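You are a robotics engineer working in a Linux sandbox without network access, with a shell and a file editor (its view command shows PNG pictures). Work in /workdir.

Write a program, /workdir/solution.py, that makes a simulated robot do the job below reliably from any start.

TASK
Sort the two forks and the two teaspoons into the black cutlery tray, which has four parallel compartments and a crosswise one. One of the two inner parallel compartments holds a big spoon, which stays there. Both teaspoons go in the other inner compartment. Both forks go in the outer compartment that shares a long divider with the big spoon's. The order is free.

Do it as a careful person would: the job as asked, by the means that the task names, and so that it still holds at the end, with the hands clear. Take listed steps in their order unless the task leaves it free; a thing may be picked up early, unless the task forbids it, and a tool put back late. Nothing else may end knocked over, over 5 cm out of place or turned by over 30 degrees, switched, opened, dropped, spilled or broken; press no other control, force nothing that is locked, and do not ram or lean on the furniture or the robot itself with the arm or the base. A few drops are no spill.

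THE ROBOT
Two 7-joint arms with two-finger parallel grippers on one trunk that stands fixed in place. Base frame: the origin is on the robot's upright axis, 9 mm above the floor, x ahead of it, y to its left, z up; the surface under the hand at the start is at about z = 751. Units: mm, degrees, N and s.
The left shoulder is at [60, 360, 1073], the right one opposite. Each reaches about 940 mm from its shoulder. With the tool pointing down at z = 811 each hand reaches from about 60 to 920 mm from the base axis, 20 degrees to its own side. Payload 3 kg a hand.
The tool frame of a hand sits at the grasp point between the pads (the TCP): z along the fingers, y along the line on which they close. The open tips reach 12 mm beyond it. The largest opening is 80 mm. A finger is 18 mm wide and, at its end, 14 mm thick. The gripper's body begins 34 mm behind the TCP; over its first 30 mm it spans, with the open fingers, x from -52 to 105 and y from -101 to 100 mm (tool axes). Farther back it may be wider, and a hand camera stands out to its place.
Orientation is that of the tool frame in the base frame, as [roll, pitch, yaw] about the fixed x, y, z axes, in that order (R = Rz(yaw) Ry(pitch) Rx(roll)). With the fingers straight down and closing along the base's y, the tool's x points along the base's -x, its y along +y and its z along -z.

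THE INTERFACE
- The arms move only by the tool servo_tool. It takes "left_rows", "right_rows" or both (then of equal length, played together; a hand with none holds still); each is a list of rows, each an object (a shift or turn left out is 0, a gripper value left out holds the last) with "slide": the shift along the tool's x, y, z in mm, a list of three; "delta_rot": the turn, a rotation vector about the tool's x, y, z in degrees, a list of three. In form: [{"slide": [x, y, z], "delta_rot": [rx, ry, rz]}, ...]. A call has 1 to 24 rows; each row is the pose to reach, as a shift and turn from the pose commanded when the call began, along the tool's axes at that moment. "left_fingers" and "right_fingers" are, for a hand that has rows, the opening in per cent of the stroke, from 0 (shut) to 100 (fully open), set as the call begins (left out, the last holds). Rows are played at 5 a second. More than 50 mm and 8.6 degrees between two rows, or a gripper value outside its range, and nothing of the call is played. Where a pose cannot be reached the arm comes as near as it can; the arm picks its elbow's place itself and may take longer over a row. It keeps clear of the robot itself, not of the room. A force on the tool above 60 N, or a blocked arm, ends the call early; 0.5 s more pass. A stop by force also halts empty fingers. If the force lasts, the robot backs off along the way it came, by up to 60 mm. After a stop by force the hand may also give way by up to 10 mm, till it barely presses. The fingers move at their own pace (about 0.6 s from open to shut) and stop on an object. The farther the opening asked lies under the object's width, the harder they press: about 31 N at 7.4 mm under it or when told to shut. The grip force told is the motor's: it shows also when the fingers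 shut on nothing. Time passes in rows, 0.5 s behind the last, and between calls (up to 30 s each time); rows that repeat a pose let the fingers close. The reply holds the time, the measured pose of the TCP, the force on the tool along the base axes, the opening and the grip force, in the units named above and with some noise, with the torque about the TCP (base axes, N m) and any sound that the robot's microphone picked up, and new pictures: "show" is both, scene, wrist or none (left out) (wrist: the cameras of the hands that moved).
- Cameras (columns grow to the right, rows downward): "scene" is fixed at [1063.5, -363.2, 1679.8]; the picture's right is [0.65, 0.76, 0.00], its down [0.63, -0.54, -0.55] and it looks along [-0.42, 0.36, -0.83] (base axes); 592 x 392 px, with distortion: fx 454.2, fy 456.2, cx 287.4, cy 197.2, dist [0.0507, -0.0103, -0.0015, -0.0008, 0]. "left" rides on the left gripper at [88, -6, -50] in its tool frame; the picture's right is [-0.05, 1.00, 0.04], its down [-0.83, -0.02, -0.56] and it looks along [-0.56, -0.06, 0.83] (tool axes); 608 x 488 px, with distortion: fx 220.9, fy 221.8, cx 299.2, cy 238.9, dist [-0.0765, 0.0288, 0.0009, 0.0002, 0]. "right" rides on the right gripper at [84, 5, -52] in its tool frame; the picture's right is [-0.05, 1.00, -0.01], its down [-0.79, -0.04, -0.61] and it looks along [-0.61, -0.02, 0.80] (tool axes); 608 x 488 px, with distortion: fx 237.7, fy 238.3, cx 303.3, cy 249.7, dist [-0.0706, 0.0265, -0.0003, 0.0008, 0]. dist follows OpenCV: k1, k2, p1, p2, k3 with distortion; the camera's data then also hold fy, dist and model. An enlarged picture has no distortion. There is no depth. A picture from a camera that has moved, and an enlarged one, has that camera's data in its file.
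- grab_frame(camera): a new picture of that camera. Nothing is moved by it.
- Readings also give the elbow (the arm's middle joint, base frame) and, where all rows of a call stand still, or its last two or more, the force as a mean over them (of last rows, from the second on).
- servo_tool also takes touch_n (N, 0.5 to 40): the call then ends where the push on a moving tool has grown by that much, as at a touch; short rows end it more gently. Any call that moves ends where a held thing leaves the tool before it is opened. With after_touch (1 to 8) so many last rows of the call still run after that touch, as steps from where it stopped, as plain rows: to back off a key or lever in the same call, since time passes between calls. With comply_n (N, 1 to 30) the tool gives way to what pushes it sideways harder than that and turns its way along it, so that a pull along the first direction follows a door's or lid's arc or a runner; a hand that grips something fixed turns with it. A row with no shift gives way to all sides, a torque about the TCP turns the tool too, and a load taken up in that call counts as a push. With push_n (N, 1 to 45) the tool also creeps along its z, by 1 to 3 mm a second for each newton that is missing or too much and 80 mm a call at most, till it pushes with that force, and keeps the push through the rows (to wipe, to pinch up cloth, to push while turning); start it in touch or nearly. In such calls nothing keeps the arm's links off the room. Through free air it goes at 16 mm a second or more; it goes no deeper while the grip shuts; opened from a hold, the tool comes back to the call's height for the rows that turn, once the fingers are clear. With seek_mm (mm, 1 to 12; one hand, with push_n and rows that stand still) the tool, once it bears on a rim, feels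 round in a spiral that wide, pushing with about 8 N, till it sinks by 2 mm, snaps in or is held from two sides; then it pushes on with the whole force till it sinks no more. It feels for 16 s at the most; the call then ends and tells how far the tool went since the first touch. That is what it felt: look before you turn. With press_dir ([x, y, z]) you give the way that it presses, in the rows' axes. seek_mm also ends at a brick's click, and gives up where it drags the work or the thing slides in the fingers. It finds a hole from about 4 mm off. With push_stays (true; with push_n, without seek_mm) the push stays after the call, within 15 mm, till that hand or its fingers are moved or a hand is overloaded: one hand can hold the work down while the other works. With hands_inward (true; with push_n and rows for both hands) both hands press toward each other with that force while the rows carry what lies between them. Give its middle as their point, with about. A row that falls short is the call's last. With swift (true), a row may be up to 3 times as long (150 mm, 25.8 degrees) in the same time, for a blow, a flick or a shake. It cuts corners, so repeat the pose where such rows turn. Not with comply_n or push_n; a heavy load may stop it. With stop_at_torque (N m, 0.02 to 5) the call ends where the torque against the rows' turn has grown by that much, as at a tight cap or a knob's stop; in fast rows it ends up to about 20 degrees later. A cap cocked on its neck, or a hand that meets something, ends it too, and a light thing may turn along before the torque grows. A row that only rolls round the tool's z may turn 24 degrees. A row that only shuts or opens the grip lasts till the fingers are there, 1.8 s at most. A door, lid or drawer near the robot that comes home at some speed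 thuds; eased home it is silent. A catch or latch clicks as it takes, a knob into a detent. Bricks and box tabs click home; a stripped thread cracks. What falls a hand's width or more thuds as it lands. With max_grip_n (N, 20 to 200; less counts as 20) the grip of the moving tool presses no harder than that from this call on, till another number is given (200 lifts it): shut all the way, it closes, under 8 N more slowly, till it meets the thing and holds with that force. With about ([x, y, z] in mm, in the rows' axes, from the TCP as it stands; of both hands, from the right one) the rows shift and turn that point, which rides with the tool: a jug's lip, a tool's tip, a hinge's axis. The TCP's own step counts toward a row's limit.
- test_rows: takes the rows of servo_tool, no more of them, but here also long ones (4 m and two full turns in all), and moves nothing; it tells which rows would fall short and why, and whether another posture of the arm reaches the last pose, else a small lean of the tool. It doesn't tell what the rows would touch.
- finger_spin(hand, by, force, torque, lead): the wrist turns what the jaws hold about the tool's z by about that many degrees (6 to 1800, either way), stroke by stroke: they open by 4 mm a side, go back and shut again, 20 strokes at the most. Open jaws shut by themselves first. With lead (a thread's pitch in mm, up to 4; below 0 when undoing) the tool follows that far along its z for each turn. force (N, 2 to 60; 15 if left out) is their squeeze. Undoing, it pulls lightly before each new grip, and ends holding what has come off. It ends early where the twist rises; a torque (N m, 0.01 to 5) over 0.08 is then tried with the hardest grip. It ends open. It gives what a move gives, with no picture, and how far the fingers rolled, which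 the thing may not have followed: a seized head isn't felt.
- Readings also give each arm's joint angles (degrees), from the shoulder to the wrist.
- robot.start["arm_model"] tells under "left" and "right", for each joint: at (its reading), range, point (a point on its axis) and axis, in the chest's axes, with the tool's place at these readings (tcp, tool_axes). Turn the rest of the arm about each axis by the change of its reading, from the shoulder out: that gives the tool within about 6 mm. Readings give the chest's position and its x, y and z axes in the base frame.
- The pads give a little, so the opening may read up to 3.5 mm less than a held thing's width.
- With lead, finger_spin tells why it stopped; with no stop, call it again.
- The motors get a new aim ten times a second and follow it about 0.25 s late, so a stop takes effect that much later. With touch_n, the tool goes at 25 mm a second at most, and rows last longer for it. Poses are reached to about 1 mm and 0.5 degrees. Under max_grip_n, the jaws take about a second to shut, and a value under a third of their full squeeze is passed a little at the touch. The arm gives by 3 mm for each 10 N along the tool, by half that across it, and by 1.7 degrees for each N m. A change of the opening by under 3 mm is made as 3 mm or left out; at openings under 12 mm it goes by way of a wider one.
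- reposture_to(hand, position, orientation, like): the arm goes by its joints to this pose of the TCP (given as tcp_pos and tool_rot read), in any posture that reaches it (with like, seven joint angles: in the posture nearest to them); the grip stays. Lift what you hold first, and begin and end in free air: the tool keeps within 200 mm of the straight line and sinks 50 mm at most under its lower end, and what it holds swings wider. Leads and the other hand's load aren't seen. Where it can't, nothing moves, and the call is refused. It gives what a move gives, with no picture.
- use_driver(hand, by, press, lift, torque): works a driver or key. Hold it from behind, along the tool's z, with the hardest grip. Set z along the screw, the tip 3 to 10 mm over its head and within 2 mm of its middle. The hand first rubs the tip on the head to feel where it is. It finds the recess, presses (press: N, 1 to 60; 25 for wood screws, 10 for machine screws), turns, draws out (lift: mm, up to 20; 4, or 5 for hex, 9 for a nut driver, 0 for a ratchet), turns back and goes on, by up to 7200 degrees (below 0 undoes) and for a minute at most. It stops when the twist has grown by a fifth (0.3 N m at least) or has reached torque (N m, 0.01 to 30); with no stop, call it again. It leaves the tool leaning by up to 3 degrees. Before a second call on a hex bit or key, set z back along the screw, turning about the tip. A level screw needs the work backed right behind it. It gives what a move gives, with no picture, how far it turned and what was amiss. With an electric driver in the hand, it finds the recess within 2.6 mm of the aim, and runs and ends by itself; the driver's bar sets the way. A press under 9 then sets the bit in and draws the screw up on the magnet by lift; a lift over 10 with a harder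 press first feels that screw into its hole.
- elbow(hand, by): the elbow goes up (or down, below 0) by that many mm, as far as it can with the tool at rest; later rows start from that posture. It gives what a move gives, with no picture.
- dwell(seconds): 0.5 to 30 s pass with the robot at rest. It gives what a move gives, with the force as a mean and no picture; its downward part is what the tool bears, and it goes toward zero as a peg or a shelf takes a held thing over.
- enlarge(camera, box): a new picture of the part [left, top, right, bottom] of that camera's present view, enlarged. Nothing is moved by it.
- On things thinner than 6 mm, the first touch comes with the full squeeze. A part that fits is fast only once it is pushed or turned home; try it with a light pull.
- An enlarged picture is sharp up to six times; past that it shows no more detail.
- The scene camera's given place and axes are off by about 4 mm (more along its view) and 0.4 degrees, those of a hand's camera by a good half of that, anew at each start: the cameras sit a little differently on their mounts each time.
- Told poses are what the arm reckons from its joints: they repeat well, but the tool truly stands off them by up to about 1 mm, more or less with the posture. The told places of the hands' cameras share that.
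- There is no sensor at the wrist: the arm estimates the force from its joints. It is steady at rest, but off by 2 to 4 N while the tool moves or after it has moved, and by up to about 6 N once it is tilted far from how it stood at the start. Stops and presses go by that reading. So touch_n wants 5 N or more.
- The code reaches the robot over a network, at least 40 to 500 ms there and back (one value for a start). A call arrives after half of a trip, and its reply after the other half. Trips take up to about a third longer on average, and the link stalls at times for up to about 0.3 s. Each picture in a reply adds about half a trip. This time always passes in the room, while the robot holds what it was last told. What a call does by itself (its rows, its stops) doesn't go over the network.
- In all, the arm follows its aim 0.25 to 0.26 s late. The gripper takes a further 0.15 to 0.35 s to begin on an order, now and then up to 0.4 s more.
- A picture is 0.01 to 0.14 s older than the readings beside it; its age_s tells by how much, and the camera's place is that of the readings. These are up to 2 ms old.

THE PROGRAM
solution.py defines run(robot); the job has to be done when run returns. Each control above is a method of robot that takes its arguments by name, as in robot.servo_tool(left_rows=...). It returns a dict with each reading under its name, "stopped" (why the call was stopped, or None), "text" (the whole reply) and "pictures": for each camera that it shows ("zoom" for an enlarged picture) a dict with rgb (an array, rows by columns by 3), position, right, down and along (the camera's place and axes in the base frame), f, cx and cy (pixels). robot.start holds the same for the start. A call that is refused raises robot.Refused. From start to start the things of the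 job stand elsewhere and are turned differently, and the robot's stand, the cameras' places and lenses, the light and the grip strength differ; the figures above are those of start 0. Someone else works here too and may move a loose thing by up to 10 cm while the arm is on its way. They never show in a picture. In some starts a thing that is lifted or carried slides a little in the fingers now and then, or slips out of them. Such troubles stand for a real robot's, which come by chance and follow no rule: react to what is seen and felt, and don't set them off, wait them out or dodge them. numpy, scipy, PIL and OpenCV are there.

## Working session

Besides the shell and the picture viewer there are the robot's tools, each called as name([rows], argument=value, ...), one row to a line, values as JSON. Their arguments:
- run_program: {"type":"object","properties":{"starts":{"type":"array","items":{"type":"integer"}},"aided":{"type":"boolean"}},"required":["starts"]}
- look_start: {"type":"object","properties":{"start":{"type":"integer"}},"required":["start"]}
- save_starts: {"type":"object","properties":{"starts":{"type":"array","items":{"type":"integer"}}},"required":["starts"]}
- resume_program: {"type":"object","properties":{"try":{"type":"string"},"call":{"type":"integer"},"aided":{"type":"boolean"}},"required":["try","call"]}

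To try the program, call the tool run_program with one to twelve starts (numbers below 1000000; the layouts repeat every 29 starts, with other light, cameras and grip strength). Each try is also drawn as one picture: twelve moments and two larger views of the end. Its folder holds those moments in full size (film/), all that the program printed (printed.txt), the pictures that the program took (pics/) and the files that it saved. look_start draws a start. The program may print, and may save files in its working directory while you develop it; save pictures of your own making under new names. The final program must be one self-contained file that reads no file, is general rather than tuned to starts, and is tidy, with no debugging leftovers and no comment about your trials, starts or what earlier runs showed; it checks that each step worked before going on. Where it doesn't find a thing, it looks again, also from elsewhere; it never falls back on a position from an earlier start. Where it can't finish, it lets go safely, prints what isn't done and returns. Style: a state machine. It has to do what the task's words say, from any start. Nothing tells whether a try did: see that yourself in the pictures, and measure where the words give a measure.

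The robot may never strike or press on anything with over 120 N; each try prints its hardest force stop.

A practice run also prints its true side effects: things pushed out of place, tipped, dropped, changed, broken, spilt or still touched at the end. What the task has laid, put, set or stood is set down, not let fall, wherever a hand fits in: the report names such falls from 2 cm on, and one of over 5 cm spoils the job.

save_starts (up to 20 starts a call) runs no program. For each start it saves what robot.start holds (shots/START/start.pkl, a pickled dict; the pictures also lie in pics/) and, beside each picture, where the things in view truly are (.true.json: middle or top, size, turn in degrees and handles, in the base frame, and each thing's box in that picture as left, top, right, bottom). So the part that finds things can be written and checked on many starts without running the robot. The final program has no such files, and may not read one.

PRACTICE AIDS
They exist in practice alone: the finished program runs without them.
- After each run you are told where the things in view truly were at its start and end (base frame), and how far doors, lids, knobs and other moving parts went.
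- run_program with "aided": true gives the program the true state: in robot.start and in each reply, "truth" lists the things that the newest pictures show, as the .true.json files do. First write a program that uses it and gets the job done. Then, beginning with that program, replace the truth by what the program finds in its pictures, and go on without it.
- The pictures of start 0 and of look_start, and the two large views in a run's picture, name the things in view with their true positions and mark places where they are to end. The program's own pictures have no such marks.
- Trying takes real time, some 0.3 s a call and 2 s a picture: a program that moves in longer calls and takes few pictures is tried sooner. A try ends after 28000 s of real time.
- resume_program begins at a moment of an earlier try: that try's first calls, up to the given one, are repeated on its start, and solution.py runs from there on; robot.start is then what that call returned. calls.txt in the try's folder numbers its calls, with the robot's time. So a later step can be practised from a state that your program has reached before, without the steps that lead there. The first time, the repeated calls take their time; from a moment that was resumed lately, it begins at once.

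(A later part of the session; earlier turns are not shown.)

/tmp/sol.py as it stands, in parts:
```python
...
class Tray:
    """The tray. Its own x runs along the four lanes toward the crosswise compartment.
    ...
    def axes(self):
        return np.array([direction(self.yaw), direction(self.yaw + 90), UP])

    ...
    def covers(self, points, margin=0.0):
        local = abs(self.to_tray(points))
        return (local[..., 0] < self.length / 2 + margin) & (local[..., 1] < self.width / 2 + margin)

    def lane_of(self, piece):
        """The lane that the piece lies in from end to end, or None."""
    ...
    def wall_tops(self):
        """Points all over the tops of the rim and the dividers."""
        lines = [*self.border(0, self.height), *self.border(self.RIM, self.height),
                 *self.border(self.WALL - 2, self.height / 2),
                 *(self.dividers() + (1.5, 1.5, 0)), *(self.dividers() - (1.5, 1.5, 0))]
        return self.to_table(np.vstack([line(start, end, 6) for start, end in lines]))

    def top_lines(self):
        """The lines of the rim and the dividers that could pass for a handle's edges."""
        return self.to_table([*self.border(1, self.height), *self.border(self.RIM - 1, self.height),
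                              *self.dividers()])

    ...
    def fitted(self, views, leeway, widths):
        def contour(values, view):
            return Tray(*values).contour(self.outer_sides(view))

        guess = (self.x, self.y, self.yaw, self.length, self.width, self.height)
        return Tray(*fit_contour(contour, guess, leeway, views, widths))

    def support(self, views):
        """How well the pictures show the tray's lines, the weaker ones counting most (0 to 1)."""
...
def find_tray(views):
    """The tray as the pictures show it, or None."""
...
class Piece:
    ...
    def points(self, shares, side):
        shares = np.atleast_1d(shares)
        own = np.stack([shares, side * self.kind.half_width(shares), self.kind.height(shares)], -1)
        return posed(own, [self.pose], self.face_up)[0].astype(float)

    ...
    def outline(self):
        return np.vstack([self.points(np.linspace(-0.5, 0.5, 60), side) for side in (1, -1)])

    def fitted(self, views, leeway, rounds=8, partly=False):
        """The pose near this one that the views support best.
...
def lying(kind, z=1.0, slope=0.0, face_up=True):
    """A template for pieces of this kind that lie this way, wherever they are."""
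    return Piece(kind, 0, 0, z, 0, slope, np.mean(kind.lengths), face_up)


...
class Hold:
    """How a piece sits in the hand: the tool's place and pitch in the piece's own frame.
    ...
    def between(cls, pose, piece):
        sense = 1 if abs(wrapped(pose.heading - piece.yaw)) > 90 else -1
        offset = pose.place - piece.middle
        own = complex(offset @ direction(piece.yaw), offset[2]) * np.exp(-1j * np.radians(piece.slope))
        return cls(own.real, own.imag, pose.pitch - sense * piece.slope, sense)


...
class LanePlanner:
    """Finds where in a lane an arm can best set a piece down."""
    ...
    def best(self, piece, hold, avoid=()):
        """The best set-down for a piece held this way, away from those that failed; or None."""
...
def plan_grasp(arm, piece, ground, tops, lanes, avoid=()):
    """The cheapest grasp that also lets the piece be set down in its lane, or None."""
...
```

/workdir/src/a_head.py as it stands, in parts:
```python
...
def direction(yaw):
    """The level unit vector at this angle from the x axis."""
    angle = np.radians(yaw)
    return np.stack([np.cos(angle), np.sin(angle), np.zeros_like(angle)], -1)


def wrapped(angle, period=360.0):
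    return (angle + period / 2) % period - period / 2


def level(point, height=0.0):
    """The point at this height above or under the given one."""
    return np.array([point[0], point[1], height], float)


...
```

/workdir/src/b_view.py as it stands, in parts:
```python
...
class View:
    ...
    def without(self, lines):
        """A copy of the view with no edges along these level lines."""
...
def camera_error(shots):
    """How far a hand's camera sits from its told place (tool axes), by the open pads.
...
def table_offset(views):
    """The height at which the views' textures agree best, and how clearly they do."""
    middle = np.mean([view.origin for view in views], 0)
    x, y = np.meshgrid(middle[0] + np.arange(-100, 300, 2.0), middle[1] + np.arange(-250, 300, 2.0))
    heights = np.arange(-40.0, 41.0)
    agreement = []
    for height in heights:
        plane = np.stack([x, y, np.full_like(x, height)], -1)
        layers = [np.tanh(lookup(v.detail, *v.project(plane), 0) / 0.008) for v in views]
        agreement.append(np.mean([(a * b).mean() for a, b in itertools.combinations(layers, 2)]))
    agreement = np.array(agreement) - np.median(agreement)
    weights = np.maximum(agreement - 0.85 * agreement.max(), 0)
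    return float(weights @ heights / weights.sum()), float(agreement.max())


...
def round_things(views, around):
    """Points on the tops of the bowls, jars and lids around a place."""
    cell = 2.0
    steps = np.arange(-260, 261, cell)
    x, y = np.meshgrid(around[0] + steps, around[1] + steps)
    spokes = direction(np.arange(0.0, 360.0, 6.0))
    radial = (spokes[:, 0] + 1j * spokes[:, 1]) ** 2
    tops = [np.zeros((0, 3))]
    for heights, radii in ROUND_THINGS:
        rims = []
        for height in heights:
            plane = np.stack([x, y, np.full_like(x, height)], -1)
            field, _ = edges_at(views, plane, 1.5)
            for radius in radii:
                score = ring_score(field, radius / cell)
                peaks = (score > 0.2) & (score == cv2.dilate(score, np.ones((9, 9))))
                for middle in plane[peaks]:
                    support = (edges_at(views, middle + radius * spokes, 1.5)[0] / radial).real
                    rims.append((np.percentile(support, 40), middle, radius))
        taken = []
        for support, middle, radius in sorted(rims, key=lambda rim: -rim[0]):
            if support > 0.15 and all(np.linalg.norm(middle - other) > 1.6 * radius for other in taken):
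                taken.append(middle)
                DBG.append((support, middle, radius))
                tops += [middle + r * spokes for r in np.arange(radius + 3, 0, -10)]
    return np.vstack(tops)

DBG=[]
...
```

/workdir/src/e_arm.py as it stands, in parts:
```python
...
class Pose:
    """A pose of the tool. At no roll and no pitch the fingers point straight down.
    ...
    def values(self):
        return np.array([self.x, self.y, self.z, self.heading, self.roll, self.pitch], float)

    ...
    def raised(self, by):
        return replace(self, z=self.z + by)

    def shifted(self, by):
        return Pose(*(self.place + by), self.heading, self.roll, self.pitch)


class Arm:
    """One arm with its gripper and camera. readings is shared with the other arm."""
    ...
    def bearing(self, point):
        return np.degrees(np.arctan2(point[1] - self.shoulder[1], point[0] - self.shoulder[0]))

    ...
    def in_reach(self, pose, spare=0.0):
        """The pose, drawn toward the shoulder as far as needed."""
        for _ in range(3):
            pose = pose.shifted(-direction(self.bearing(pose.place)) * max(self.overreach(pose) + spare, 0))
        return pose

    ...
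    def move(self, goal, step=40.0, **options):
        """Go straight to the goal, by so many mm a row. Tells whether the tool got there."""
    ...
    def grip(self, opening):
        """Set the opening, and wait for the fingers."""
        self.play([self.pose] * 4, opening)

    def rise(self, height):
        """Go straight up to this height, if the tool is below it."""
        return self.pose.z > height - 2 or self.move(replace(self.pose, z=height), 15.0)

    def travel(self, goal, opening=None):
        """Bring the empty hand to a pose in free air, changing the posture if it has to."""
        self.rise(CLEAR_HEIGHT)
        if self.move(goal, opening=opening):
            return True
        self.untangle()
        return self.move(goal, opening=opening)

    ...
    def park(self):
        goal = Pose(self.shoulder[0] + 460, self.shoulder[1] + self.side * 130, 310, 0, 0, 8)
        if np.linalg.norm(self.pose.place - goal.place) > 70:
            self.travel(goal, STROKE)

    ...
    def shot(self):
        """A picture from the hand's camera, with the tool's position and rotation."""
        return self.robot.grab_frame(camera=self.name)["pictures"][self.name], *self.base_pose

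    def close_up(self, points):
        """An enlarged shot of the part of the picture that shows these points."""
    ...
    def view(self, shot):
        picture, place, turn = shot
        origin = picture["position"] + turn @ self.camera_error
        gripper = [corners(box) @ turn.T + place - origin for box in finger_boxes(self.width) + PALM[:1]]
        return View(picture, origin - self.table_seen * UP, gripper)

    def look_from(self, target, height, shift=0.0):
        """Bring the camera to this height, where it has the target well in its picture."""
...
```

```bash
cd /workdir; cat src/e_arm.py src/f_plan.py
```

```text
# ------------------------------------------------------------------- the arms

@dataclass(frozen=True)
class Pose:
    """A pose of the tool. At no roll and no pitch the fingers point straight down.

    heading points from the camera toward the fingers and counts whole turns of the
    wrist. Roll leans the hand along its closing line; pitch raises the camera's side.
    """

    x: float
    y: float
    z: float
    heading: float
    roll: float = 0.0
    pitch: float = 0.0

    @property
    def values(self):
        return np.array([self.x, self.y, self.z, self.heading, self.roll, self.pitch], float)

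    @property
    def place(self):
        return self.values[:3]

    @property
    def turn(self):
        angles = (self.heading, -self.roll, self.pitch)
        return Rotation.from_euler("ZXY", angles, degrees=True).as_matrix() * (-1, 1, -1)

    def raised(self, by):
        return replace(self, z=self.z + by)

    def shifted(self, by):
        return Pose(*(self.place + by), self.heading, self.roll, self.pitch)


class Arm:
    """One arm with its gripper and camera. readings is shared with the other arm."""

    SPARE_REACH = 7.0
    MOST_ROWS = 24
    MOST_TURN = 7.0

    def __init__(self, robot, name, readings):
        self.robot, self.name, self.readings = robot, name, readings
        self.side = 1 if name == "left" else -1
        self.table_seen = self.table_felt = ROUGH_TABLE_HEIGHT
        self.camera_error = np.zeros(3)

        model = robot.start["arm_model"][name]
        shoulder, _, _, elbow, _, wrist, _ = np.array(model["point"])
        self.shoulder = readings["chest position"] + shoulder @ np.array(readings["chest axes"])
        self.reach = np.linalg.norm(elbow - shoulder) + np.linalg.norm(wrist - elbow) - self.SPARE_REACH
        x, y, z = np.array(model["tool_axes"]) @ (wrist - model["tcp"])
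        self.wrist_aside, self.wrist_behind = np.hypot(x, y), -z
        self.twist_sense = -np.sign(np.dot(model["axis"][6], model["tool_axes"][2]))
        self.twist_range = np.sort(self.twist_sense * np.array(model["range"][6]))
        self.easy_posture = list(model["at"])

        place, turn = self.base_pose
        self.camera = dict(robot.start["pictures"][name])
        self.camera["position"] = (self.camera["position"] - place) @ turn
        self.camera.update({axis: self.camera[axis] @ turn for axis in ("right", "down", "along")})
        lens = self.camera["position"]
        self.body = PALM + [(lens - (14, 19, 34), lens + (28, 19, 10)), ((24, -19, -95), lens + (0, 19, -12))]

    def reading(self, what):
        return self.readings[f"{self.name}_{what}"]

    @property
    def width(self):
        return self.reading("width")

    @property
    def base_pose(self):
        turn = Rotation.from_euler("xyz", self.reading("tool_rot"), degrees=True)
        return np.array(self.reading("tcp_pos"), float), turn.as_matrix()

    @property
    def pose(self):
        place, turn = self.base_pose
        heading, lean, pitch = Rotation.from_matrix(turn * (-1, 1, -1)).as_euler("ZXY", degrees=True)
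        rough = self.bearing(place) + self.twist_sense * self.reading("joint angles")[6]
        return Pose(*(place - self.table_felt * UP), rough + wrapped(heading - rough), -lean, pitch)

    # What the arm can reach.

    def bearing(self, point):
        return np.degrees(np.arctan2(point[1] - self.shoulder[1], point[0] - self.shoulder[0]))

    def overreach(self, pose):
        """By how much the wrist would be too far from the shoulder; below 0 it is in reach."""
        x, y, z = (self.shoulder - self.table_felt * UP - pose.place) @ pose.turn
        return np.hypot(np.hypot(x, y) - self.wrist_aside, z + self.wrist_behind) - self.reach

    def in_reach(self, pose, spare=0.0):
        """The pose, drawn toward the shoulder as far as needed."""
        for _ in range(3):
            pose = pose.shifted(-direction(self.bearing(pose.place)) * max(self.overreach(pose) + spare, 0))
        return pose

    def twisted_to(self, pose):
        """The pose with its heading in the wrist's range, or None if it has none there."""
        bearing = self.bearing(pose.place - self.wrist_behind * pose.turn[:, 2])
        twist = wrapped(pose.heading - bearing - self.twist_range.mean())
        if abs(twist) > np.ptp(self.twist_range) / 2 - 12 - 0.4 * np.hypot(pose.roll, pose.pitch):
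            return None
        return replace(pose, heading=bearing + self.twist_range.mean() + twist)

    def lowest(self, pose, opening, tops, finger_margin):
        """How low the tool may come down at this pose without touching any of the tops."""
        tops = tops[np.linalg.norm((tops - pose.place)[:, :2], axis=1) < 170]
        turn = pose.turn
        local = (tops - pose.place) @ turn
        up = np.where(abs(turn[2]) < 1e-6, 1e-6, turn[2])
        lift = -np.inf
        for boxes, aside, under in ((self.body, 5, 2), (finger_boxes(opening), finger_margin, 0.5)):
            low, high = np.array(boxes, float).transpose(1, 0, 2)[:, :, None]
            first, second = (low - (aside, aside, 0) - local) / up, (high + (aside, aside, 0) - local) / up
            enter, leave = np.minimum(first, second).max(-1), np.maximum(first, second).min(-1)
            lift = max(lift, under - enter[enter < leave].min(initial=np.inf))
        return pose.z + lift

    # Moving.

    def play(self, poses, opening=None, **options):
        """One call of the servo through these poses. Tells whether it ran to its end."""
        now = self.pose
        rows = [{"slide": ((pose.place - now.place) @ now.turn).tolist(),
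                 "delta_rot": Rotation.from_matrix(now.turn.T @ pose.turn).as_rotvec(degrees=True).tolist()}
                for pose in poses]
        if opening is not None:
            options[f"{self.name}_fingers"] = float(np.clip(100 * opening / STROKE, 0, 100))
        reply = self.robot.servo_tool(**{f"{self.name}_rows": rows}, **options)
        self.readings.update(reply)
        return not reply["stopped"]

    def move(self, goal, step=40.0, **options):
        """Go straight to the goal, by so many mm a row. Tells whether the tool got there."""
        start = self.pose.values
        way = goal.values - start
        count = int(max(np.linalg.norm(way[:3]) / step, abs(way[3:]).sum() / self.MOST_TURN)) + 1
        poses = [self.in_reach(Pose(*(start + way * share))) for share in np.arange(1, count + 1) / count]
        poses += poses[-1:] * (2 if step > 5 else 0)
        for first in range(0, len(poses), self.MOST_ROWS):
            batch = poses[first:first + self.MOST_ROWS]
            if not self.play(batch, **options):
                return False
            miss = self.pose.values - batch[-1].values
            if np.linalg.norm(miss[:3]) > 5 or abs(miss[3:]).max() > 3:
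                return False
        return True

    def grip(self, opening):
        """Set the opening, and wait for the fingers."""
        self.play([self.pose] * 4, opening)

    def rise(self, height):
        """Go straight up to this height, if the tool is below it."""
        return self.pose.z > height - 2 or self.move(replace(self.pose, z=height), 15.0)

    def travel(self, goal, opening=None):
        """Bring the empty hand to a pose in free air, changing the posture if it has to."""
        self.rise(CLEAR_HEIGHT)
        if self.move(goal, opening=opening):
            return True
        self.untangle()
        return self.move(goal, opening=opening)

    def untangle(self):
        """Go back to an easy posture, well above the table."""
        self.rise(220.0)
        place = [self.shoulder[0] + 480, self.shoulder[1], self.table_felt + 300]
        try:
            self.readings.update(self.robot.reposture_to(
                hand=self.name, position=[float(value) for value in place],
                orientation=[180.0, 0.0, 180.0], like=self.easy_posture))
        except self.robot.Refused as refusal:
            print(f"The {self.name} arm keeps its posture: {refusal}")

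    def park(self):
        goal = Pose(self.shoulder[0] + 460, self.shoulder[1] + self.side * 130, 310, 0, 0, 8)
        if np.linalg.norm(self.pose.place - goal.place) > 70:
            self.travel(goal, STROKE)

    # Looking.

    def shot(self):
        """A picture from the hand's camera, with the tool's position and rotation."""
        return self.robot.grab_frame(camera=self.name)["pictures"][self.name], *self.base_pose

    def close_up(self, points):
        """An enlarged shot of the part of the picture that shows these points."""
        pose = self.pose
        found = np.array(pixels(self.camera, (points - pose.place) @ pose.turn - self.camera["position"]))
        size = np.array(self.camera["rgb"].shape[1::-1])
        low = np.clip(found.min(1), 0, size - 100)
        high = np.clip(found.max(1), low + 100, size)
        reply = self.robot.enlarge(camera=self.name, box=[int(value) for value in (*low, *high)])
        return reply["pictures"]["zoom"], *self.base_pose

    def view(self, shot):
        picture, place, turn = shot
        origin = picture["position"] + turn @ self.camera_error
        gripper = [corners(box) @ turn.T + place - origin for box in finger_boxes(self.width) + PALM[:1]]
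        return View(picture, origin - self.table_seen * UP, gripper)

    def look_from(self, target, height, shift=0.0):
        """Bring the camera to this height, where it has the target well in its picture."""
        heading = self.bearing(target)
        lens = level(target, height) + shift - 0.22 * height * direction(heading)
        pose = Pose(*lens, heading, 0, 15)
        self.travel(self.in_reach(pose.shifted(-pose.turn @ self.camera["position"]), 15), STROKE)


# ------------------------------------------------------------------- planning

@dataclass(frozen=True)
class Hold:
    """How a piece sits in the hand: the tool's place and pitch in the piece's own frame.

    sense is 1 with the head on the camera's side, else -1.
    """

    along: float
    above: float
    pitch: float
    sense: int

    def pose_at(self, piece, roll=0.0):
        own = np.array([[self.along, 0, self.above]]) / piece.length
        return Pose(*posed(own, [piece.pose], True)[0, 0].astype(float), piece.yaw + 90 * (1 + self.sense),
                    roll, self.pitch + self.sense * piece.slope)

    @classmethod
    def between(cls, pose, piece):
        sense = 1 if abs(wrapped(pose.heading - piece.yaw)) > 90 else -1
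        offset = pose.place - piece.middle
        own = complex(offset @ direction(piece.yaw), offset[2]) * np.exp(-1j * np.radians(piece.slope))
        return cls(own.real, own.imag, pose.pitch - sense * piece.slope, sense)


@dataclass(frozen=True)
class Grasp:
    """Where to shut the fingers. With to_ground, they first feel for what the piece lies on."""

    cost: float
    pose: Pose
    opening: float
    to_ground: bool


@dataclass(frozen=True)
class SetDown:
    """Where the held piece meets the lane's floor, and how low the hand may go there."""

    cost: float
    pose: Pose
    lowest: float
    piece: Piece


def strain(arm, pose):
    """The cost of stretching for a pose and for the one above it from which it is approached."""
    over = max(arm.overreach(pose), arm.overreach(pose.raised(CARRY_HEIGHT)))
    return np.inf if over > 0 else 0.12 * max(over + 25, 0)


def tip_depth(pose, opening):
    """How far the fingers' lowest corner is under the tool's point."""
    return -min((corners(box) @ pose.turn[2]).min() for box in finger_boxes(opening)[:2])


class LanePlanner:
    """Finds where in a lane an arm can best set a piece down."""

    END_GAP = 14.0

    def __init__(self, arm, tray, lane, mate_yaw):
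        """mate_yaw is the way that a piece already in the lane points, or None."""
        self.arm, self.tray, self.lane, self.mate_yaw = arm, tray, lane, mate_yaw
        self.tops = tray.wall_tops()
        self.hand_poses = cache(self.hand_poses)

    def hand_poses(self, station, heading, pitch):
        """The poses in reach at a place along the lane, each with its cost, as low as they go."""
        options = []
        for roll in (0, 3, -3, 6, -6, 10, -10):
            place = self.tray.to_table(self.tray.lane_middle(self.lane) + (station, 0, 16))
            pose = Pose(*place, heading, roll, pitch)
            across = self.tray.axes[1]
            pose = self.arm.twisted_to(pose.shifted(across * 26 * (pose.turn[:, 2] @ across)))
            if pose is None or self.arm.overreach(pose) > 5:
                continue
            lowest = self.arm.lowest(pose, HANDLE_WIDTH, self.tops, 0.8)
            pose = replace(pose, z=max(lowest, Tray.FLOOR + tip_depth(pose, HANDLE_WIDTH) - 4))
            options.append((0.25 * abs(roll) + strain(self.arm, pose), pose))
            if options[-1][0] == 0:
                break
        return options

    def best(self, piece, hold, avoid=()):
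        """The best set-down for a piece held this way, away from those that failed; or None."""
        slack = np.ptp(self.tray.lane_ends) / 2 - piece.length / 2
        plans = []
        for way, station in itertools.product((1, -1), range(-120, 121, 6)):
            shift = station - way * hold.along
            if abs(shift) > max(slack - self.END_GAP, 4):
                continue
            yaw = self.tray.yaw + 90 * (1 - way)
            cost = 0.02 * abs(shift) + 0.15 * max(28 - slack + abs(shift), 0)
            if self.mate_yaw is not None and abs(wrapped(yaw - self.mate_yaw)) > 90:
                cost += 2
            for effort, low in self.hand_poses(station, yaw + 90 * (1 + hold.sense), round(hold.pitch)):
                pose = replace(low, z=Tray.FLOOR + hold.above)
                fall = max(low.z - pose.z, 0)
                total = cost + effort + 0.4 * fall + 1.5 * max(fall - 10, 0)
                total += 6 * sum(alike(pose, other) for other in avoid)
                x, y, _ = pose.place - hold.along * direction(yaw)
                plans.append(SetDown(total, pose, low.z, replace(piece, x=x, y=y, z=Tray.FLOOR, yaw=yaw, slope=0)))
        return min((plan for plan in plans if np.isfinite(plan.cost)), key=lambda plan: plan.cost, default=None)


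def alike(a, b):
    return np.linalg.norm((a.place - b.place)[:2]) < 12 and abs(wrapped(a.heading - b.heading)) < 30


def grasp_at(arm, piece, ground, tops, share, sense, pitch, roll, opening):
    """The deepest grasp at this place on the handle with this lean of the hand, or None."""
    handle = piece.spine(share)[0]
    pose = Pose(*handle, piece.yaw + 90 * (1 + sense), roll, pitch + sense * piece.slope)
    pose = arm.twisted_to(pose.shifted(-pose.turn[:, 2] * (TIP - BEST_BITE)))
    if pose is None or not -8 < pose.pitch < 42:
        return None
    on_ground = ground + tip_depth(pose, opening) + GROUND_GAP
    height = max(pose.z, on_ground, arm.lowest(pose, opening, tops, 2.0))
    bite = BEST_BITE + (height - pose.z) * pose.turn[2, 2] - HANDLE_WIDTH / 2 * abs(pose.turn[2, 1])
    to_ground = height < on_ground + 0.5
    if bite < (-1 if to_ground and roll == 0 else 2):
        return None
    pose = replace(pose, z=height)
    cost = 0.4 * (BEST_BITE - bite) + 1.5 * max(5 - bite, 0) + strain(arm, pose)
    return Grasp(cost, pose, opening, to_ground)


def plan_grasp(arm, piece, ground, tops, lanes, avoid=()):
    """The cheapest grasp that also lets the piece be set down in its lane, or None."""
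    def wish(share, sense, pitch, roll, opening):
        return (14 * abs(share - BALANCE_SHARE) + 0.5 * (1 - sense) + 0.15 * abs(pitch)
                + 0.3 * abs(roll) + 0.2 * (24 - opening))

    choices = itertools.product(BALANCE_SHARE - np.arange(0, 0.45, 0.06), (1, -1),
                                (-20, -6, 0, 6, 12, 18, 24, 32), (0, 4, -4, 8, -8, 12, -12, 17, -17), (24, 14))
    set_down = cache(lambda *hold: lanes.best(piece, Hold(*hold)))
    best = None
    for choice in sorted(choices, key=lambda choice: wish(*choice)):
        bound = best.cost if best else np.inf
        if wish(*choice) >= bound:
            break
        grasp = grasp_at(arm, piece, ground, tops, *choice)
        if grasp is None:
            continue
        cost = wish(*choice) + grasp.cost + 4 * sum(alike(grasp.pose, other) for other in avoid)
        hold = Hold.between(grasp.pose, piece)
        plan = set_down(round(hold.along), round(hold.above), round(hold.pitch), hold.sense) if cost < bound else None
        if plan:
            cost += plan.cost + 0.006 * abs(plan.pose.heading - grasp.pose.heading)
            best = replace(grasp, cost=cost) if cost < bound else best
    return best
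```

```bash
cd /workdir; for f in dev/lib.py dev/data.py dev/mont.py dev/base.py dev/p5.py dev/tplan.py dev/t.py; do echo "--- $f"; cat $f; done; ls runs/006_start1 runs/005_start0; head -c 1500 runs/005_start0/calls.txt; ls shots/0 shots/0/pics; cat shots/0/pics/*left.true.json | head -c 1500
```

```text
--- dev/lib.py
import sys, glob, types, time
sys.path.insert(0,'/workdir/dev')
from mont import *; from data import *
def load():
    m=types.ModuleType('sol'); sys.modules['sol']=m
    src=''.join(open(f).read() for f in sorted(glob.glob('/workdir/src/*.py')))
    open('/tmp/sol.py','w').write(src)
    exec(compile(src,'/tmp/sol.py','exec'),m.__dict__); return m
sol=load()
np.set_printoptions(precision=2,suppress=True,linewidth=160)
def mkview(e,h,z,opening=80,shift=np.zeros(3)):
    p,R=e[h]; pic=e['pic']
    parts=[sol.corners(b)@R.T+p-pic['position'] for b in sol.finger_boxes(opening)+sol.PALM[:2]]
    return sol.View(pic,pic['position']+R@shift-[0,0,z],parts)
def show(v):
    return np.clip(np.nan_to_num(np.exp(v.colour)-25),0,255).astype(np.uint8)[...,::-1].copy()
def dots(im,v,P,col,r=1):
    for c,r_ in zip(*v.project(np.reshape(P,(-1,3)))):
        if abs(c)<5000 and abs(r_)<5000: cv2.circle(im,(int(c*16),int(r_*16)),int(r*16),col,-1,cv2.LINE_AA,4)
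def cmp(p,T,z):
    n={'big spoon':'spoon'}.get(p.kind.name,p.kind.name)
    t=min([t for t in T if t['name']==n],key=lambda t:np.hypot(t['centre'][0]-p.x,t['centre'][1]-p.y))
    d=np.array([sol.direction(p.yaw),sol.direction(p.yaw+90)])@(p.middle-t['centre']); dy=sol.wrapped(p.yaw-t['yaw'])
    if np.hypot(*d[:2])>20 or abs(sol.wrapped(dy,360 if n!="spoon" else 360))>20: return f'[FALSE {n} {p.score:.2f} {p.x:.0f},{p.y:.0f}]'
    return f"[{n[:2]} {p.score:.2f} {d[0]:.0f},{d[1]:.0f} z{p.z-t['foot_top_z'][0]+z:.0f} a{dy:.0f} L{p.length-t['size'][0]:.0f}{'' if p.face_up else ' DOWN'}]"
--- dev/data.py
import pickle, json, glob, numpy as np
def truth(s):
    seen={}
    for c in ('scene','left','right'):
        for t in json.load(open(f'/workdir/shots/{s}/pics/000_{c}.true.json'))['things']:
            seen[(t['name'],tuple(t.get('centre',t.get('top'))))]=t
    return list(seen.values())
def tray_truth(s): return [t for t in truth(s) if t['name']=='cutlery tray' and 'centre' in t][0]
def survey(s): return pickle.load(open(f'/workdir/runs/006_start{s}/log.pkl','rb'))
def start(s): return pickle.load(open(f'/workdir/shots/{s}/start.pkl','rb'))
S=[1,2,3,4,5,6,7,11,13,16]
--- dev/mont.py
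import cv2, numpy as np, sys
def mont(ims, cols):
    h=max(i.shape[0] for i in ims); w=max(i.shape[1] for i in ims)
    rows=(len(ims)+cols-1)//cols
    M=np.zeros((rows*h,cols*w,3),np.uint8)
    for k,i in enumerate(ims):
        if i.ndim==2: i=cv2.cvtColor(i,cv2.COLOR_GRAY2BGR)
        M[k//cols*h:k//cols*h+i.shape[0],k%cols*w:k%cols*w+i.shape[1]]=i
    return M
--- dev/base.py
import numpy as np, cv2, pickle
from scipy.spatial.transform import Rotation as Rot
def down(yaw=0., pitch=0., roll=0.):
    # yaw 0: tool x along -x of the base
    return (Rot.from_euler('z',yaw,degrees=True)*Rot.from_matrix(np.diag([-1.,1,-1]))*Rot.from_euler('x',roll,degrees=True)*Rot.from_euler('y',pitch,degrees=True)).as_matrix()
class Rig:
    def __init__(s,robot): s.r=robot; s.last=dict(robot.start); s.log={}
    def pose(s,h): return np.array(s.last[h+'_tcp_pos'],float), Rot.from_euler('xyz',s.last[h+'_tool_rot'],degrees=True).as_matrix()
    def move(s,h,p=None,R=None,step=40.,**kw):
        p0,R0=s.pose(h)
        p=p0 if p is None else np.array(p,float); R=R0 if R is None else R
        d=R0.T@(p-p0); w=Rot.from_matrix(R0.T@R).as_rotvec(degrees=True)
        n=int(max(1,np.ceil(np.linalg.norm(d)/step),np.ceil(np.linalg.norm(w)/8)))
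        hold=kw.pop('hold',0)
        rows=[{'slide':(d*min(1,k/n)).tolist(),'delta_rot':(w*min(1,k/n)).tolist()} for k in range(1,min(n+hold,24)+1)]
        k2=dict(kw)
        if 'fingers' in k2: k2[h+'_fingers']=k2.pop('fingers')
        rep=s.r.servo_tool(**{h+'_rows':rows},**k2); s.last.update(rep)
        if rep['stopped']: print('STOP',rep['stopped'])
        elif n>24: return s.move(h,p,R,step,hold=hold,**kw)
        return rep
    def shot(s,cam,name,box=None):
        rep=s.r.grab_frame(camera=cam) if box is None else s.r.enlarge(camera=cam,box=[int(b) for b in box])
        pic=rep['pictures'][cam if box is None else 'zoom']
        s.log[name]=dict(pic=pic,left=s.pose('left'),right=s.pose('right'),truth=rep.get('truth'))
        return rep
    def save(s): pickle.dump(s.log,open('log.pkl','wb'))
def project(pic,P):
    P=np.asarray(P,float)-pic['position']
    z=P@pic['along']; x=P@pic['right']/z; y=P@pic['down']/z
    k1,k2,p1,p2,k3=pic.get('dist',np.zeros(5)); r2=x*x+y*y; g=1+r2*(k1+r2*(k2+r2*k3))
    return np.stack([pic['f']*(x*g+2*p1*x*y+p2*(r2+2*x*x))+pic['cx'],pic.get('fy',pic['f'])*(y*g+p1*(r2+2*y*y)+2*p2*x*y)+pic['cy']],-1)
--- dev/p5.py
def run(robot):
    g=Rig(robot)
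    for h,s in (('left',1),('right',-1)):
        for k,(x,y) in enumerate(((660,100),(600,250),(690,340),(600,430))):
            g.move(h,[x,s*y,1080],down(0,15),hold=2); g.shot(h,f'{h}{k}')
            if h=='left' and k==0: pass
    g.save()
def run(robot):
    g=Rig(robot)
    g.move('right',[600,-430,1080],down(0,15))
    for h,s in (('left',1),('right',-1)):
        for k,(x,y) in enumerate(((660,100),(600,250),(690,340),(600,430))):
            rep=g.move(h,[x,s*y,1080],down(0,15),hold=2); g.shot(h,f'{h}{k}')
            if 'short' in rep['text']: print(h,k,'short')
    g.save()
--- dev/tplan.py
from lib import *
class R: pass
for s in range(18):
    r=R(); r.start=start(s); T=truth(s); t=tray_truth(s); z=t['foot_top_z'][0]
    tray=sol.Tray(*t['centre'][:2],t['yaw']+90,t['size'][1]-1,t['size'][0]-2,t['size'][2])
    out=[]
    for h,kind,lane in(('left',sol.FORK,3),('right',sol.TEASPOON,1)):
        arm=sol.Arm(r,h,dict(r.start)); arm.table_felt=z; mate=None
        tops=[tray.wall_tops()]+[np.array([*o['centre'][:2],o['size'][2]])+rr*sol.direction(np.arange(0,360,6.)) for o in T if any(k in o['name'] for k in('bowl','jar')) for rr in np.arange(o['size'][0]/2+3,0,-10)]
        for p in [p for p in T if p['name']==kind.name]:
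            t0=time.time()
            pc=sol.Piece(kind,*p['centre'][:2],0,p['yaw'],0,p['size'][0]); lanes=sol.LanePlanner(arm,tray,lane,mate)
            g=sol.plan_grasp(arm,pc,0,np.vstack(tops),lanes)
            if g is None: out.append('NONE'); continue
            H=sol.Hold.between(g.pose,pc); d=lanes.best(pc,H); mate=d.piece.yaw
            out.append(f'c{g.cost:.0f} s{H.along:.0f} z{H.above:.0f} p{H.pitch:.0f} r{g.pose.roll} R{d.pose.roll} f{d.lowest-d.pose.z:.0f} o{arm.overreach(d.pose):.0f} {time.time()-t0:.0f}s')
    print(s,' | '.join(out))
--- dev/t.py
from lib import *
rows=[]
for s in S:
    L=survey(s); T=tray_truth(s); z=T['foot_top_z'][0]
    for h in('left','right'):
        E=[L[f'{h}{k}'] for k in range(4)]
        d=sol.camera_error([(e['pic'],*e[h]) for e in E])
        V=[mkview(e,h,z,shift=d) for e in E]
        o,q=sol.table_offset(V[1:])
        for v in V: v.origin[2]-=o
        tr=sol.find_tray(V)
        rows.append([*d,o,tr.x-T['centre'][0],tr.y-T['centre'][1],sol.wrapped(tr.yaw-T['yaw']-90),tr.length-T['size'][1],tr.width-T['size'][0],tr.height-T['size'][2],tr.support(V)])
        print(s,h[0],np.array(rows[-1]))
print(np.mean(rows,0)); print(np.std(rows,0))
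runs/005_start0:
calls.txt
film
film.png
log.pkl
pics
printed.txt
solution.py

runs/006_start1:
calls.txt
film
film.png
log.pkl
pics
printed.txt
solution.py
1 1.6 s servo_tool
2 2.9 s servo_tool
3 5.3 s servo_tool
4 8.8 s servo_tool
5 10.3 s dwell
6 11.7 s servo_tool
7 12.9 s servo_tool
8 15.3 s servo_tool
9 21.0 s servo_tool
10 23.1 s servo_tool
11 24.6 s dwell
12 25.9 s servo_tool
13 28.5 s servo_tool
14 30.3 s servo_tool
15 33.5 s servo_tool
16 34.9 s dwell
17 36.2 s servo_tool
18 37.5 s servo_tool
19 39.3 s servo_tool
20 42.9 s servo_tool
21 44.8 s dwell
22 45.9 s servo_tool
23 47.9 s servo_tool
24 50.2 s servo_tool
25 54.1 s servo_tool
26 55.7 s dwell
27 57.0 s servo_tool
28 58.8 s servo_tool
29 61.2 s servo_tool
30 64.8 s servo_tool
31 66.2 s dwell
32 67.8 s servo_tool
33 70.4 s servo_tool
34 70.8 s grab_frame
35 75.5 s servo_tool
36 78.8 s servo_tool
37 80.7 s servo_tool
38 81.2 s grab_frame
39 83.7 s servo_tool
40 84.3 s grab_frame
41 86.7 s servo_tool
42 91.7 s servo_tool
43 94.0 s servo_tool
44 96.5 s servo_tool
45 96.9 s grab_frame
46 101.2 s servo_tool
47 101.6 s grab_frame
48 106.8 s servo_tool
49 109.6 s servo_tool
50 111.5 s servo_tool
51 112.0 s grab_frame
52 116.8 s servo_tool
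53 117.2 s grab_frame
54 119.6 s servo_tool
55 123.0 s servo_tool
56 125.4 s servo_tool
57 127.6 s servo_tool
58 128.0 s grab_frame
59 131.0 s servo_tool
60 133.9 s servo_tool
61 134.4 s grab_frame
62 139.7 s servo_tool
63 142.6 s servo_tool
64 144.6 s servo_tool
65 145.0 s grab_frame
66 147.8 s servo_tool
67 148.2 s grab_frame
68 150.6 s servo_tool
69 156.0 s servo_tool
70 158.3 s servo_tool
71 160.7 s servo_tool
72 161.1 s grab_frame
73 1shots/0:
pics
start.pkl

shots/0/pics:
000_left.json
000_left.png
000_left.true.json
000_right.json
000_right.png
000_right.true.json
000_scene.json
000_scene.png
000_scene.true.json
{"time_s": 0.0, "things": [{"name": "fork", "centre": [700.0, 214.0, 763.0], "size": [183.0, 24.0, 23.0], "yaw": -174.0, "tilt": 0, "foot_top_z": [751.0, 774.0], "handles": [[725.0, 216.0, 759.0]], "box": [247, 164, 282, 254]}, {"name": "cutlery tray", "top": [647.0, 58.0, 755.0], "size": [62.0, 281.0], "yaw": -92.0}, {"name": "fork", "centre": [730.0, 486.0, 763.0], "size": [183.0, 24.0, 23.0], "yaw": -14.0, "tilt": 0, "foot_top_z": [751.0, 774.0], "handles": [[705.0, 493.0, 759.0]], "box": [395, 176, 449, 270]}, {"name": "teaspoon", "centre": [719.0, -264.0, 758.0], "size": [140.0, 29.0, 14.0], "yaw": -176.0, "tilt": 0, "foot_top_z": [751.0, 765.0], "handles": [[739.0, -262.0, 758.0]], "box": [7, 199, 26, 220]}, {"name": "cutlery tray", "top": [643.0, -88.0, 755.0], "size": [62.0, 281.0], "yaw": -92.0}, {"name": "teaspoon", "centre": [592.0, -408.0, 758.0], "size": [140.0, 29.0, 14.0], "yaw": 138.0, "tilt": 0, "foot_top_z": [751.0, 765.0], "handles": [[607.0, -421.0, 758.0]]}, {"name": "black caviar jar lid", "centre": [761.0, -419.0, 756.0], "size": [64.0, 64.0, 9.0], "yaw": -49.0, "tilt": 0, "foot_top_z": [751.0, 760.0], "box": [-17, 234, 11, 259]}, {"name":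 "cutlery tray", "centre": [679.0, -53.0, 777.0], "size": [311.0, 381.0, 51.0], "yaw": -92.0, "tilt": 0, "foot_top_z": [751.0, 802.0], "box": [-29, 70, 225, 298]}, {"name": "red caviar jar lid", "centre": [841.0, -327.0, 756.0], "size": [64.0, 64.0, 9.0], "yaw": -145.0, "tilt": 0, "foot_top_z": [751.0, 760.0], "box": [
```

View /workdir/start0/pics/000_scene.png

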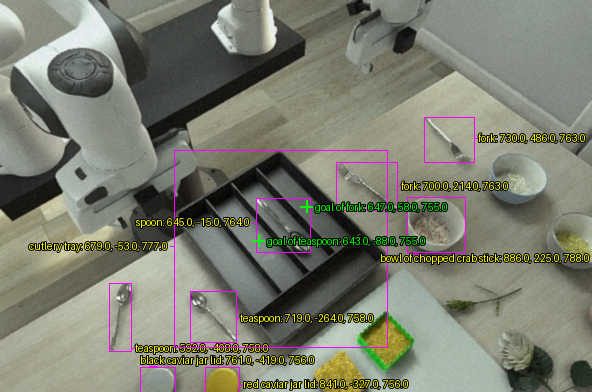

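```bash
cd /workdir; python - <<'E'
import re
s=open('src/b_view.py').read()
s=s.replace("                DBG.append((support, middle, radius))\n","").replace("\nDBG=[]\n","\n")
s=s.replace("np.arange(-250, 300, 2.0)","np.arange(-270, 270, 2.0)")
open('src/b_view.py','w').write(s)
E
cat > src/g_job.py <<'E'
# -------------------------------------------------------------------- the job

class State(Enum):
    SURVEY = auto()      # look over the whole table
    CHECK_TRAY = auto()  # look into the tray
    CHOOSE = auto()      # pick the next piece to go for
    INSPECT = auto()     # measure it from close by and plan the grasp
    APPROACH = auto()    # go over it and see that it is still there
    GRASP = auto()
    CARRY = auto()
    AIM = auto()         # see that the lane is under the piece
    SET_DOWN = auto()
    LOST = auto()        # the piece has left the fingers
    FINISH = auto()
    END = auto()


# Where a hand looks from (x, and y toward its own side), for each round of the search.
SURVEYS = [[(620, 80), (520, 220), (690, 330), (520, 490)],
           [(740, 60), (440, 140), (780, 300), (440, 400), (680, 560), (520, 490)],
           [(520, 30), (800, 180), (600, 280), (770, 480), (560, 640), (520, 490)]]
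PIECES_OF_A_KIND = 2
MOST_INSPECTIONS = 30


class Job:
    """The state machine. Each state is a method that gives the next state."""

    def __init__(self, robot):
        readings = dict(robot.start)
        self.arms = [Arm(robot, name, readings) for name in ("right", "left")]
        self.arm = self.arms[0]
        self.surveys = iter(SURVEYS)
        self.inspections = 0
        self.tray = None
        self.lanes = {}
        self.sorted = {FORK: [], TEASPOON: []}
        self.leads = []
        self.failures = []
        self.piece = self.grasp_plan = self.hold = self.set_down_plan = None

    def step(self, state):
        return getattr(self, state.name.lower())()

    def use(self, arm):
        """Work with this arm from now on, with the other one out of its way."""
        self.arm = arm
        for other in self.arms:
            if other is not arm:
                other.park()

    def nearest_arm(self, point):
        return min(self.arms, key=lambda arm: np.linalg.norm((arm.shoulder - point)[:2]))

    def missing(self, kind):
        return PIECES_OF_A_KIND - len(self.sorted[kind])

    def astray(self, piece):
        return piece.kind in self.sorted and self.tray.lane_of(piece) != self.lanes[piece.kind]

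    def lane_planner(self, arm, kind):
        mates = self.sorted[kind]
        return LanePlanner(arm, self.tray, self.lanes[kind], mates[-1].yaw if mates else None)

    def holding(self):
        return self.arm.width > 1.2

    def survey(self):
        places = next(self.surveys, None)
        if places is None:
            return State.FINISH
        views = []
        for arm in self.arms:
            shots = []
            for x, y in places:
                arm.travel(arm.in_reach(Pose(x, arm.side * y, 320, 0, 0, 15), 15), STROKE)
                shots.append(arm.shot())
            arm.calibrate(shots)
            views += [arm.view(shot) for shot in shots]
        self.tray = find_tray(views)
        if self.tray is None:
            return State.SURVEY
        self.leads = find_pieces(views, [lying(kind) for kind in self.sorted],
                                 lambda points: ~self.tray.covers(points) & (points[:, 0] < 980), 0.3)
        return State.CHECK_TRAY

    def check_tray(self):
        self.use(self.arm)
        views = self.arm.look_twice(self.tray.middle, 330, self.tray.axes[1], self.tray.wall_tops())
        tray = find_tray(views[0])
        if tray is None:
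            return State.SURVEY
        self.tray = tray
        close = [view.without(tray.top_lines()) for view in views[1]]
        pieces = find_pieces(close, [lying(kind, Tray.FLOOR + 1) for kind in KINDS], tray.covers)
        if not self.lanes:
            lanes = [tray.lane_of(piece) for piece in pieces if piece.kind is BIG_SPOON]
            if not lanes or lanes[0] not in (1, 2):
                return State.SURVEY
            self.lanes = {TEASPOON: 3 - lanes[0], FORK: 0 if lanes[0] == 1 else 3}
        self.leads = [piece for piece in pieces if self.astray(piece)] + self.leads
        return State.CHOOSE

    def choose(self):
        if not any(map(self.missing, self.sorted)) or self.inspections >= MOST_INSPECTIONS:
            return State.FINISH
        if not self.leads:
            return State.SURVEY
        self.piece = max(self.leads, key=lambda lead: lead.score + bool(self.missing(lead.kind))
                         + 0.15 * (self.nearest_arm(lead.middle) is self.arm))
        self.leads.remove(self.piece)
        return State.INSPECT

    def inspect(self):
        self.inspections += 1
        if self.inspections > MOST_INSPECTIONS:
            return State.FINISH
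        lead = self.piece
        self.use(self.nearest_arm(lead.middle))
        around = lead.middle + (lead.length / 2 + 50) * direction(np.arange(0, 360, 30))
        wide, close = self.arm.look_twice(lead.middle, 280, direction(lead.yaw + 90), around)

        def distance(points):
            return np.linalg.norm((points - lead.middle)[..., :2], axis=-1)

        templates = [lying(kind) for kind in self.sorted]
        nearby = find_pieces(wide, templates, lambda points: (distance(points) < 260) & ~self.tray.covers(points))
        here = find_pieces(close, templates, lambda points: distance(points) < 40, 0.4)
        if not here:
            moved = [piece for piece in nearby if 25 < distance(piece.middle) < 160]
            if not moved:
                return State.CHOOSE
            self.piece = min(moved, key=lambda piece: distance(piece.middle))
            return State.INSPECT
        self.piece = piece = here[0]
        others = [other.outline() for other in nearby if np.linalg.norm(other.middle - piece.middle) > 25]
        tops = np.vstack([self.tray.wall_tops(), round_things(wide, piece.middle), *others])
        plans = [(plan_grasp(arm, piece, 0.0, tops, self.lane_planner(arm, piece.kind), self.failures), arm)
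                 for arm in [self.arm]]
        plans = [(plan, arm) for plan, arm in plans if plan]
        if not plans:
            return State.CHOOSE
        self.grasp_plan, arm = min(plans, key=lambda option: option[0].cost)
        self.use(arm)
        return State.APPROACH

    def approach(self):
        arm, plan = self.arm, self.grasp_plan
        if not arm.travel(replace(plan.pose, z=CLEAR_HEIGHT), plan.opening):
            self.failures.append(plan.pose)
            return State.INSPECT
        seen = self.piece.fitted([arm.view(arm.shot())], (2, 2, 0.5, 1, 0, 0), partly=True)
        if seen.score < 0.3:
            return State.INSPECT
        return State.GRASP

    def grasp(self):
        arm, plan = self.arm, self.grasp_plan
        if self.lower_fingers(plan):
            arm.grip(0)
            if 2.5 < arm.width < 14:
                self.hold = Hold.between(arm.pose, self.piece)
                return State.CARRY
            arm.grip(max(plan.opening, arm.width + 8))
        self.failures.append(plan.pose)
        return State.INSPECT

    def lower_fingers(self, plan):
        """Bring the open fingers down around the handle. Tells whether they got there."""
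        arm = self.arm
        if not arm.move(plan.pose.raised(5), 5, touch_n=8):
            return False
        if not plan.to_ground:
            return arm.move(plan.pose, 1, touch_n=6)
        arm.move(plan.pose.raised(-9), 1, touch_n=6)
        surprise = arm.pose.z + GROUND_GAP - plan.pose.z
        if abs(surprise) > 4.5:
            return False
        arm.table_felt += surprise
        return arm.move(plan.pose, 1)

    def carry(self):
        arm = self.arm
        height = CARRY_HEIGHT + self.hold.above
        plan = self.set_down_plan = self.lane_planner(arm, self.piece.kind).best(self.piece, self.hold, self.failures)
        arrived = plan and arm.rise(height) and self.holding() and arm.move(replace(plan.pose, z=height), 30)
        if not self.holding():
            return State.LOST
        return State.AIM if arrived else State.FINISH

    def aim(self):
        views = [self.arm.view(self.arm.shot())]
        tray = self.tray.fitted(views, (3, 3, 1, 1e-3, 1e-3, 1), (4, 2.5, 1.5))
        self.aim_support = tray.support(views), tray
        return State.SET_DOWN

    def set_down(self):
        arm, plan = self.arm, self.set_down_plan
        bottom = replace(plan.pose, z=max(plan.pose.z - 3, plan.lowest))
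        slow_from = max(plan.pose.z + 16, bottom.z + 3)
        if arm.move(replace(bottom, z=slow_from), 4, touch_n=7):
            arm.move(bottom, 1.2, touch_n=6)
        if not self.holding():
            return State.LOST
        if arm.pose.z > slow_from + 3:
            self.failures.append(plan.pose)
            return State.CARRY if len(self.failures) < 12 else State.FINISH
        arm.grip(max(arm.width + 6, 12.5))
        arm.rise(CLEAR_HEIGHT)
        self.sorted[self.piece.kind].append(plan.piece)
        return State.CHECK_TRAY

    def lost(self):
        pose = self.arm.pose
        self.piece = replace(self.piece, x=pose.x, y=pose.y, yaw=pose.heading)
        return State.INSPECT

    def finish(self):
        for arm in self.arms:
            arm.park()
        for kind in self.sorted:
            if self.missing(kind):
                print(f"Not done: {self.missing(kind)} {kind.name}(s) not sorted into the tray.")
        return State.END


def run(robot):
    job = Job(robot)
    state = State.SURVEY
    while state is not State.END:
        state = job.step(state)
E
python - <<'E'
s=open('/workdir/src/e_arm.py').read()
old=s[s.index("    def look_from("):]
new='''    def calibrate(self, shots):
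        """Find the camera's true place on the hand, and the table's height, from survey shots."""
        error = camera_error(shots)
        if error is not None:
            self.camera_error = error
        offset, clarity = table_offset([self.view(shot) for shot in shots[1:]])
        if clarity > 0.02:
            self.table_seen += offset
            self.table_felt += offset

    def look_twice(self, target, height, across, region):
        """Two wide and two close views of a region, from this height and either side of the target."""
        heading = self.bearing(target)
        pose = Pose(*level(target, height) - 0.22 * height * direction(heading), heading, 0, 15)
        pose = pose.shifted(-pose.turn @ self.camera["position"])
        pose = self.in_reach(pose, 12 + 40 * abs(across @ direction(heading)))
        stands = [pose.shifted(50 * side * across) for side in (1, -1)]
        wide, close = [], []
        for stand in sorted(stands, key=lambda stand: np.linalg.norm(stand.place - self.pose.place)):
            self.travel(stand, STROKE)
            wide.append(self.view(self.shot()))
            close.append(self.view(self.close_up(region)))
        return wide, close


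'''
s=s.replace(old,new)
open('/workdir/src/e_arm.py','w').write(s)
E
cat > dev/wrap.py <<'E'


# ======== development recorder
import pickle, time, traceback, zlib
def _p(p): return f"{p.kind.name[:3]}({p.x:.0f},{p.y:.0f},{p.z:.0f} a{wrapped(p.yaw):.0f} s{p.slope:.0f} L{p.length:.0f}{'' if p.face_up else ' DOWN'} q{p.score:.2f})"
def _v(p): return '['+' '.join(f'{v:.0f}' for v in p.values)+']'
class _Rec:
    def __init__(s, robot): s.r=robot; s.start=robot.start; s.Refused=robot.Refused; s.calls=[]; s.lines=[]
    def say(s,*a): s.lines.append(' '.join(map(str,a)))
    def __getattr__(s,name):
        def call(**kw):
            rep=getattr(s.r,name)(**kw)
            s.calls.append((name,kw,rep))
            if rep.get('stopped'): s.say('   #',len(s.calls),'STOP',rep['stopped'][:110],[rep.get(h+'_tcp_pos') for h in('left','right') if h+'_rows' in kw])
            odd=[k for k in rep if k not in s.start and k not in('truth','stopped') and 'mean' not in k]
            if odd and name=='servo_tool': s.say('   #',len(s.calls),'ODD',[(k,str(rep[k])[:60]) for k in odd])
            return rep
        return call
_find=find_pieces
def run(robot):
    global find_pieces
    rec=_Rec(robot)
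    def find_pieces(*a,**k):
        t=time.process_time(); r=_find(*a,**k); rec.say('   found',' '.join(map(_p,r)),f'{time.process_time()-t:.1f}s'); return r
    job=Job(rec); state=State.SURVEY; seq=[]; marks=[]
    try:
        while state is not State.END:
            t=time.process_time(); n=len(rec.calls); marks.append((n,state.name)); new=job.step(state); x=''
            if state is State.SURVEY: x=f'{[(round(a.table_seen,1),a.camera_error.round(1).tolist()) for a in job.arms]}'
            if state in(State.SURVEY,State.CHECK_TRAY,State.AIM) and job.tray: x+=' tray '+' '.join(f'{v:.1f}' for v in job.tray.__dict__.values())
            if new is State.APPROACH: g=job.grasp_plan; x=f'{_p(job.piece)} c{g.cost:.1f} {_v(g.pose)} o{g.opening} {g.to_ground}'
            if state is State.GRASP: x=f'w{job.arm.width} felt-seen {job.arm.table_felt-job.arm.table_seen:.1f}'
            if state is State.CARRY and job.set_down_plan: d=job.set_down_plan; h=job.hold; x=f'hold {h.along:.0f},{h.above:.0f},{h.pitch:.0f},{h.sense} c{d.cost:.1f} {_v(d.pose)} low{d.lowest:.0f} w{job.arm.width}'
            if state is State.AIM and hasattr(job,'aim_support'): x+=f' sup {job.aim_support[0]:.2f} '+' '.join(f'{v:.1f}' for v in job.aim_support[1].__dict__.values())
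            rec.say(n,state.name,job.arm.name[0],x,f'({time.process_time()-t:.1f}s)'); seq.append(state.name); state=new
    except Exception: rec.say(traceback.format_exc()); print(traceback.format_exc()[-500:])
    finally: find_pieces=_find
    short={'SURVEY':'S','CHECK_TRAY':'T','CHOOSE':' ','INSPECT':'i','APPROACH':'a','GRASP':'g','CARRY':'c','AIM':'m','SET_DOWN':'d','FINISH':'F'}
    print(''.join(short.get(s,'<'+s+'>') for s in seq))
    if getattr(robot,'replay',False) is True: return job,rec
    open('trace.txt','w').write('\n'.join(rec.lines)+'\n')
    pickle.dump(dict(start=robot.start,calls=rec.calls,marks=marks),open('log.pkl','wb'))
E
cat > dev/build.sh <<'E'
#!/bin/bash
cd /workdir
if [ "$1" = final ]; then cat src/*.py > solution.py; else cat src/*.py dev/wrap.py $1 > solution.py; fi
python -c "import ast;ast.parse(open('solution.py').read())"
E
chmod +x dev/build.sh; dev/build.sh; df -h /workdir | tail -1
```

```text
/dev/vda        252G  1.7G   80G   2% /
```

run_program(starts=[0], aided=true)

```text
start 0: the program ran to its end; ended at 374 s after 169 calls; force stops 0; side effects: none; picture: runs/007_start0/film.png
truly, at the start (base frame, mm): fork middle [700.0, 214.0, 763.0], turned -174.0 degrees; cutlery tray top [647.0, 58.0, 755.0], turned -92.0 degrees; fork middle [730.0, 486.0, 763.0], turned -14.0 degrees; teaspoon middle [719.0, -264.0, 758.0], turned -176.0 degrees; cutlery tray top [643.0, -88.0, 755.0], turned -92.0 degrees; teaspoon middle [592.0, -408.0, 758.0], turned 138.0 degrees; black caviar jar lid middle [761.0, -419.0, 756.0], turned -49.0 degrees; cutlery tray middle [679.0, -53.0, 777.0], turned -92.0 degrees; red caviar jar lid middle [841.0, -327.0, 756.0], turned -145.0 degrees; spoon middle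 [645.0, -15.0, 764.0], turned -2.0 degrees; bowl of chopped crab stick middle [886.0, 225.0, 788.0], turned -89.0 degrees; opened jar of red caviar middle [907.0, -417.0, 778.0], turned -151.0 degrees
truly, at the end (base frame, mm): fork middle [648.0, 57.0, 767.0], turned -2.0 degrees; cutlery tray top [647.0, 58.0, 755.0], turned -92.0 degrees; fork middle [650.0, 58.0, 771.0], turned -1.0 degrees; teaspoon middle [651.0, -80.0, 764.0], turned -5.0 degrees; cutlery tray top [643.0, -88.0, 755.0], turned -92.0 degrees; teaspoon middle [649.0, -86.0, 763.0], turned -2.0 degrees; black caviar jar lid middle [761.0, -419.0, 756.0], turned -49.0 degrees
ST iagiiagcmdT i iagcmdT iagc<LOST>iagcmdT iagcmdT F
```

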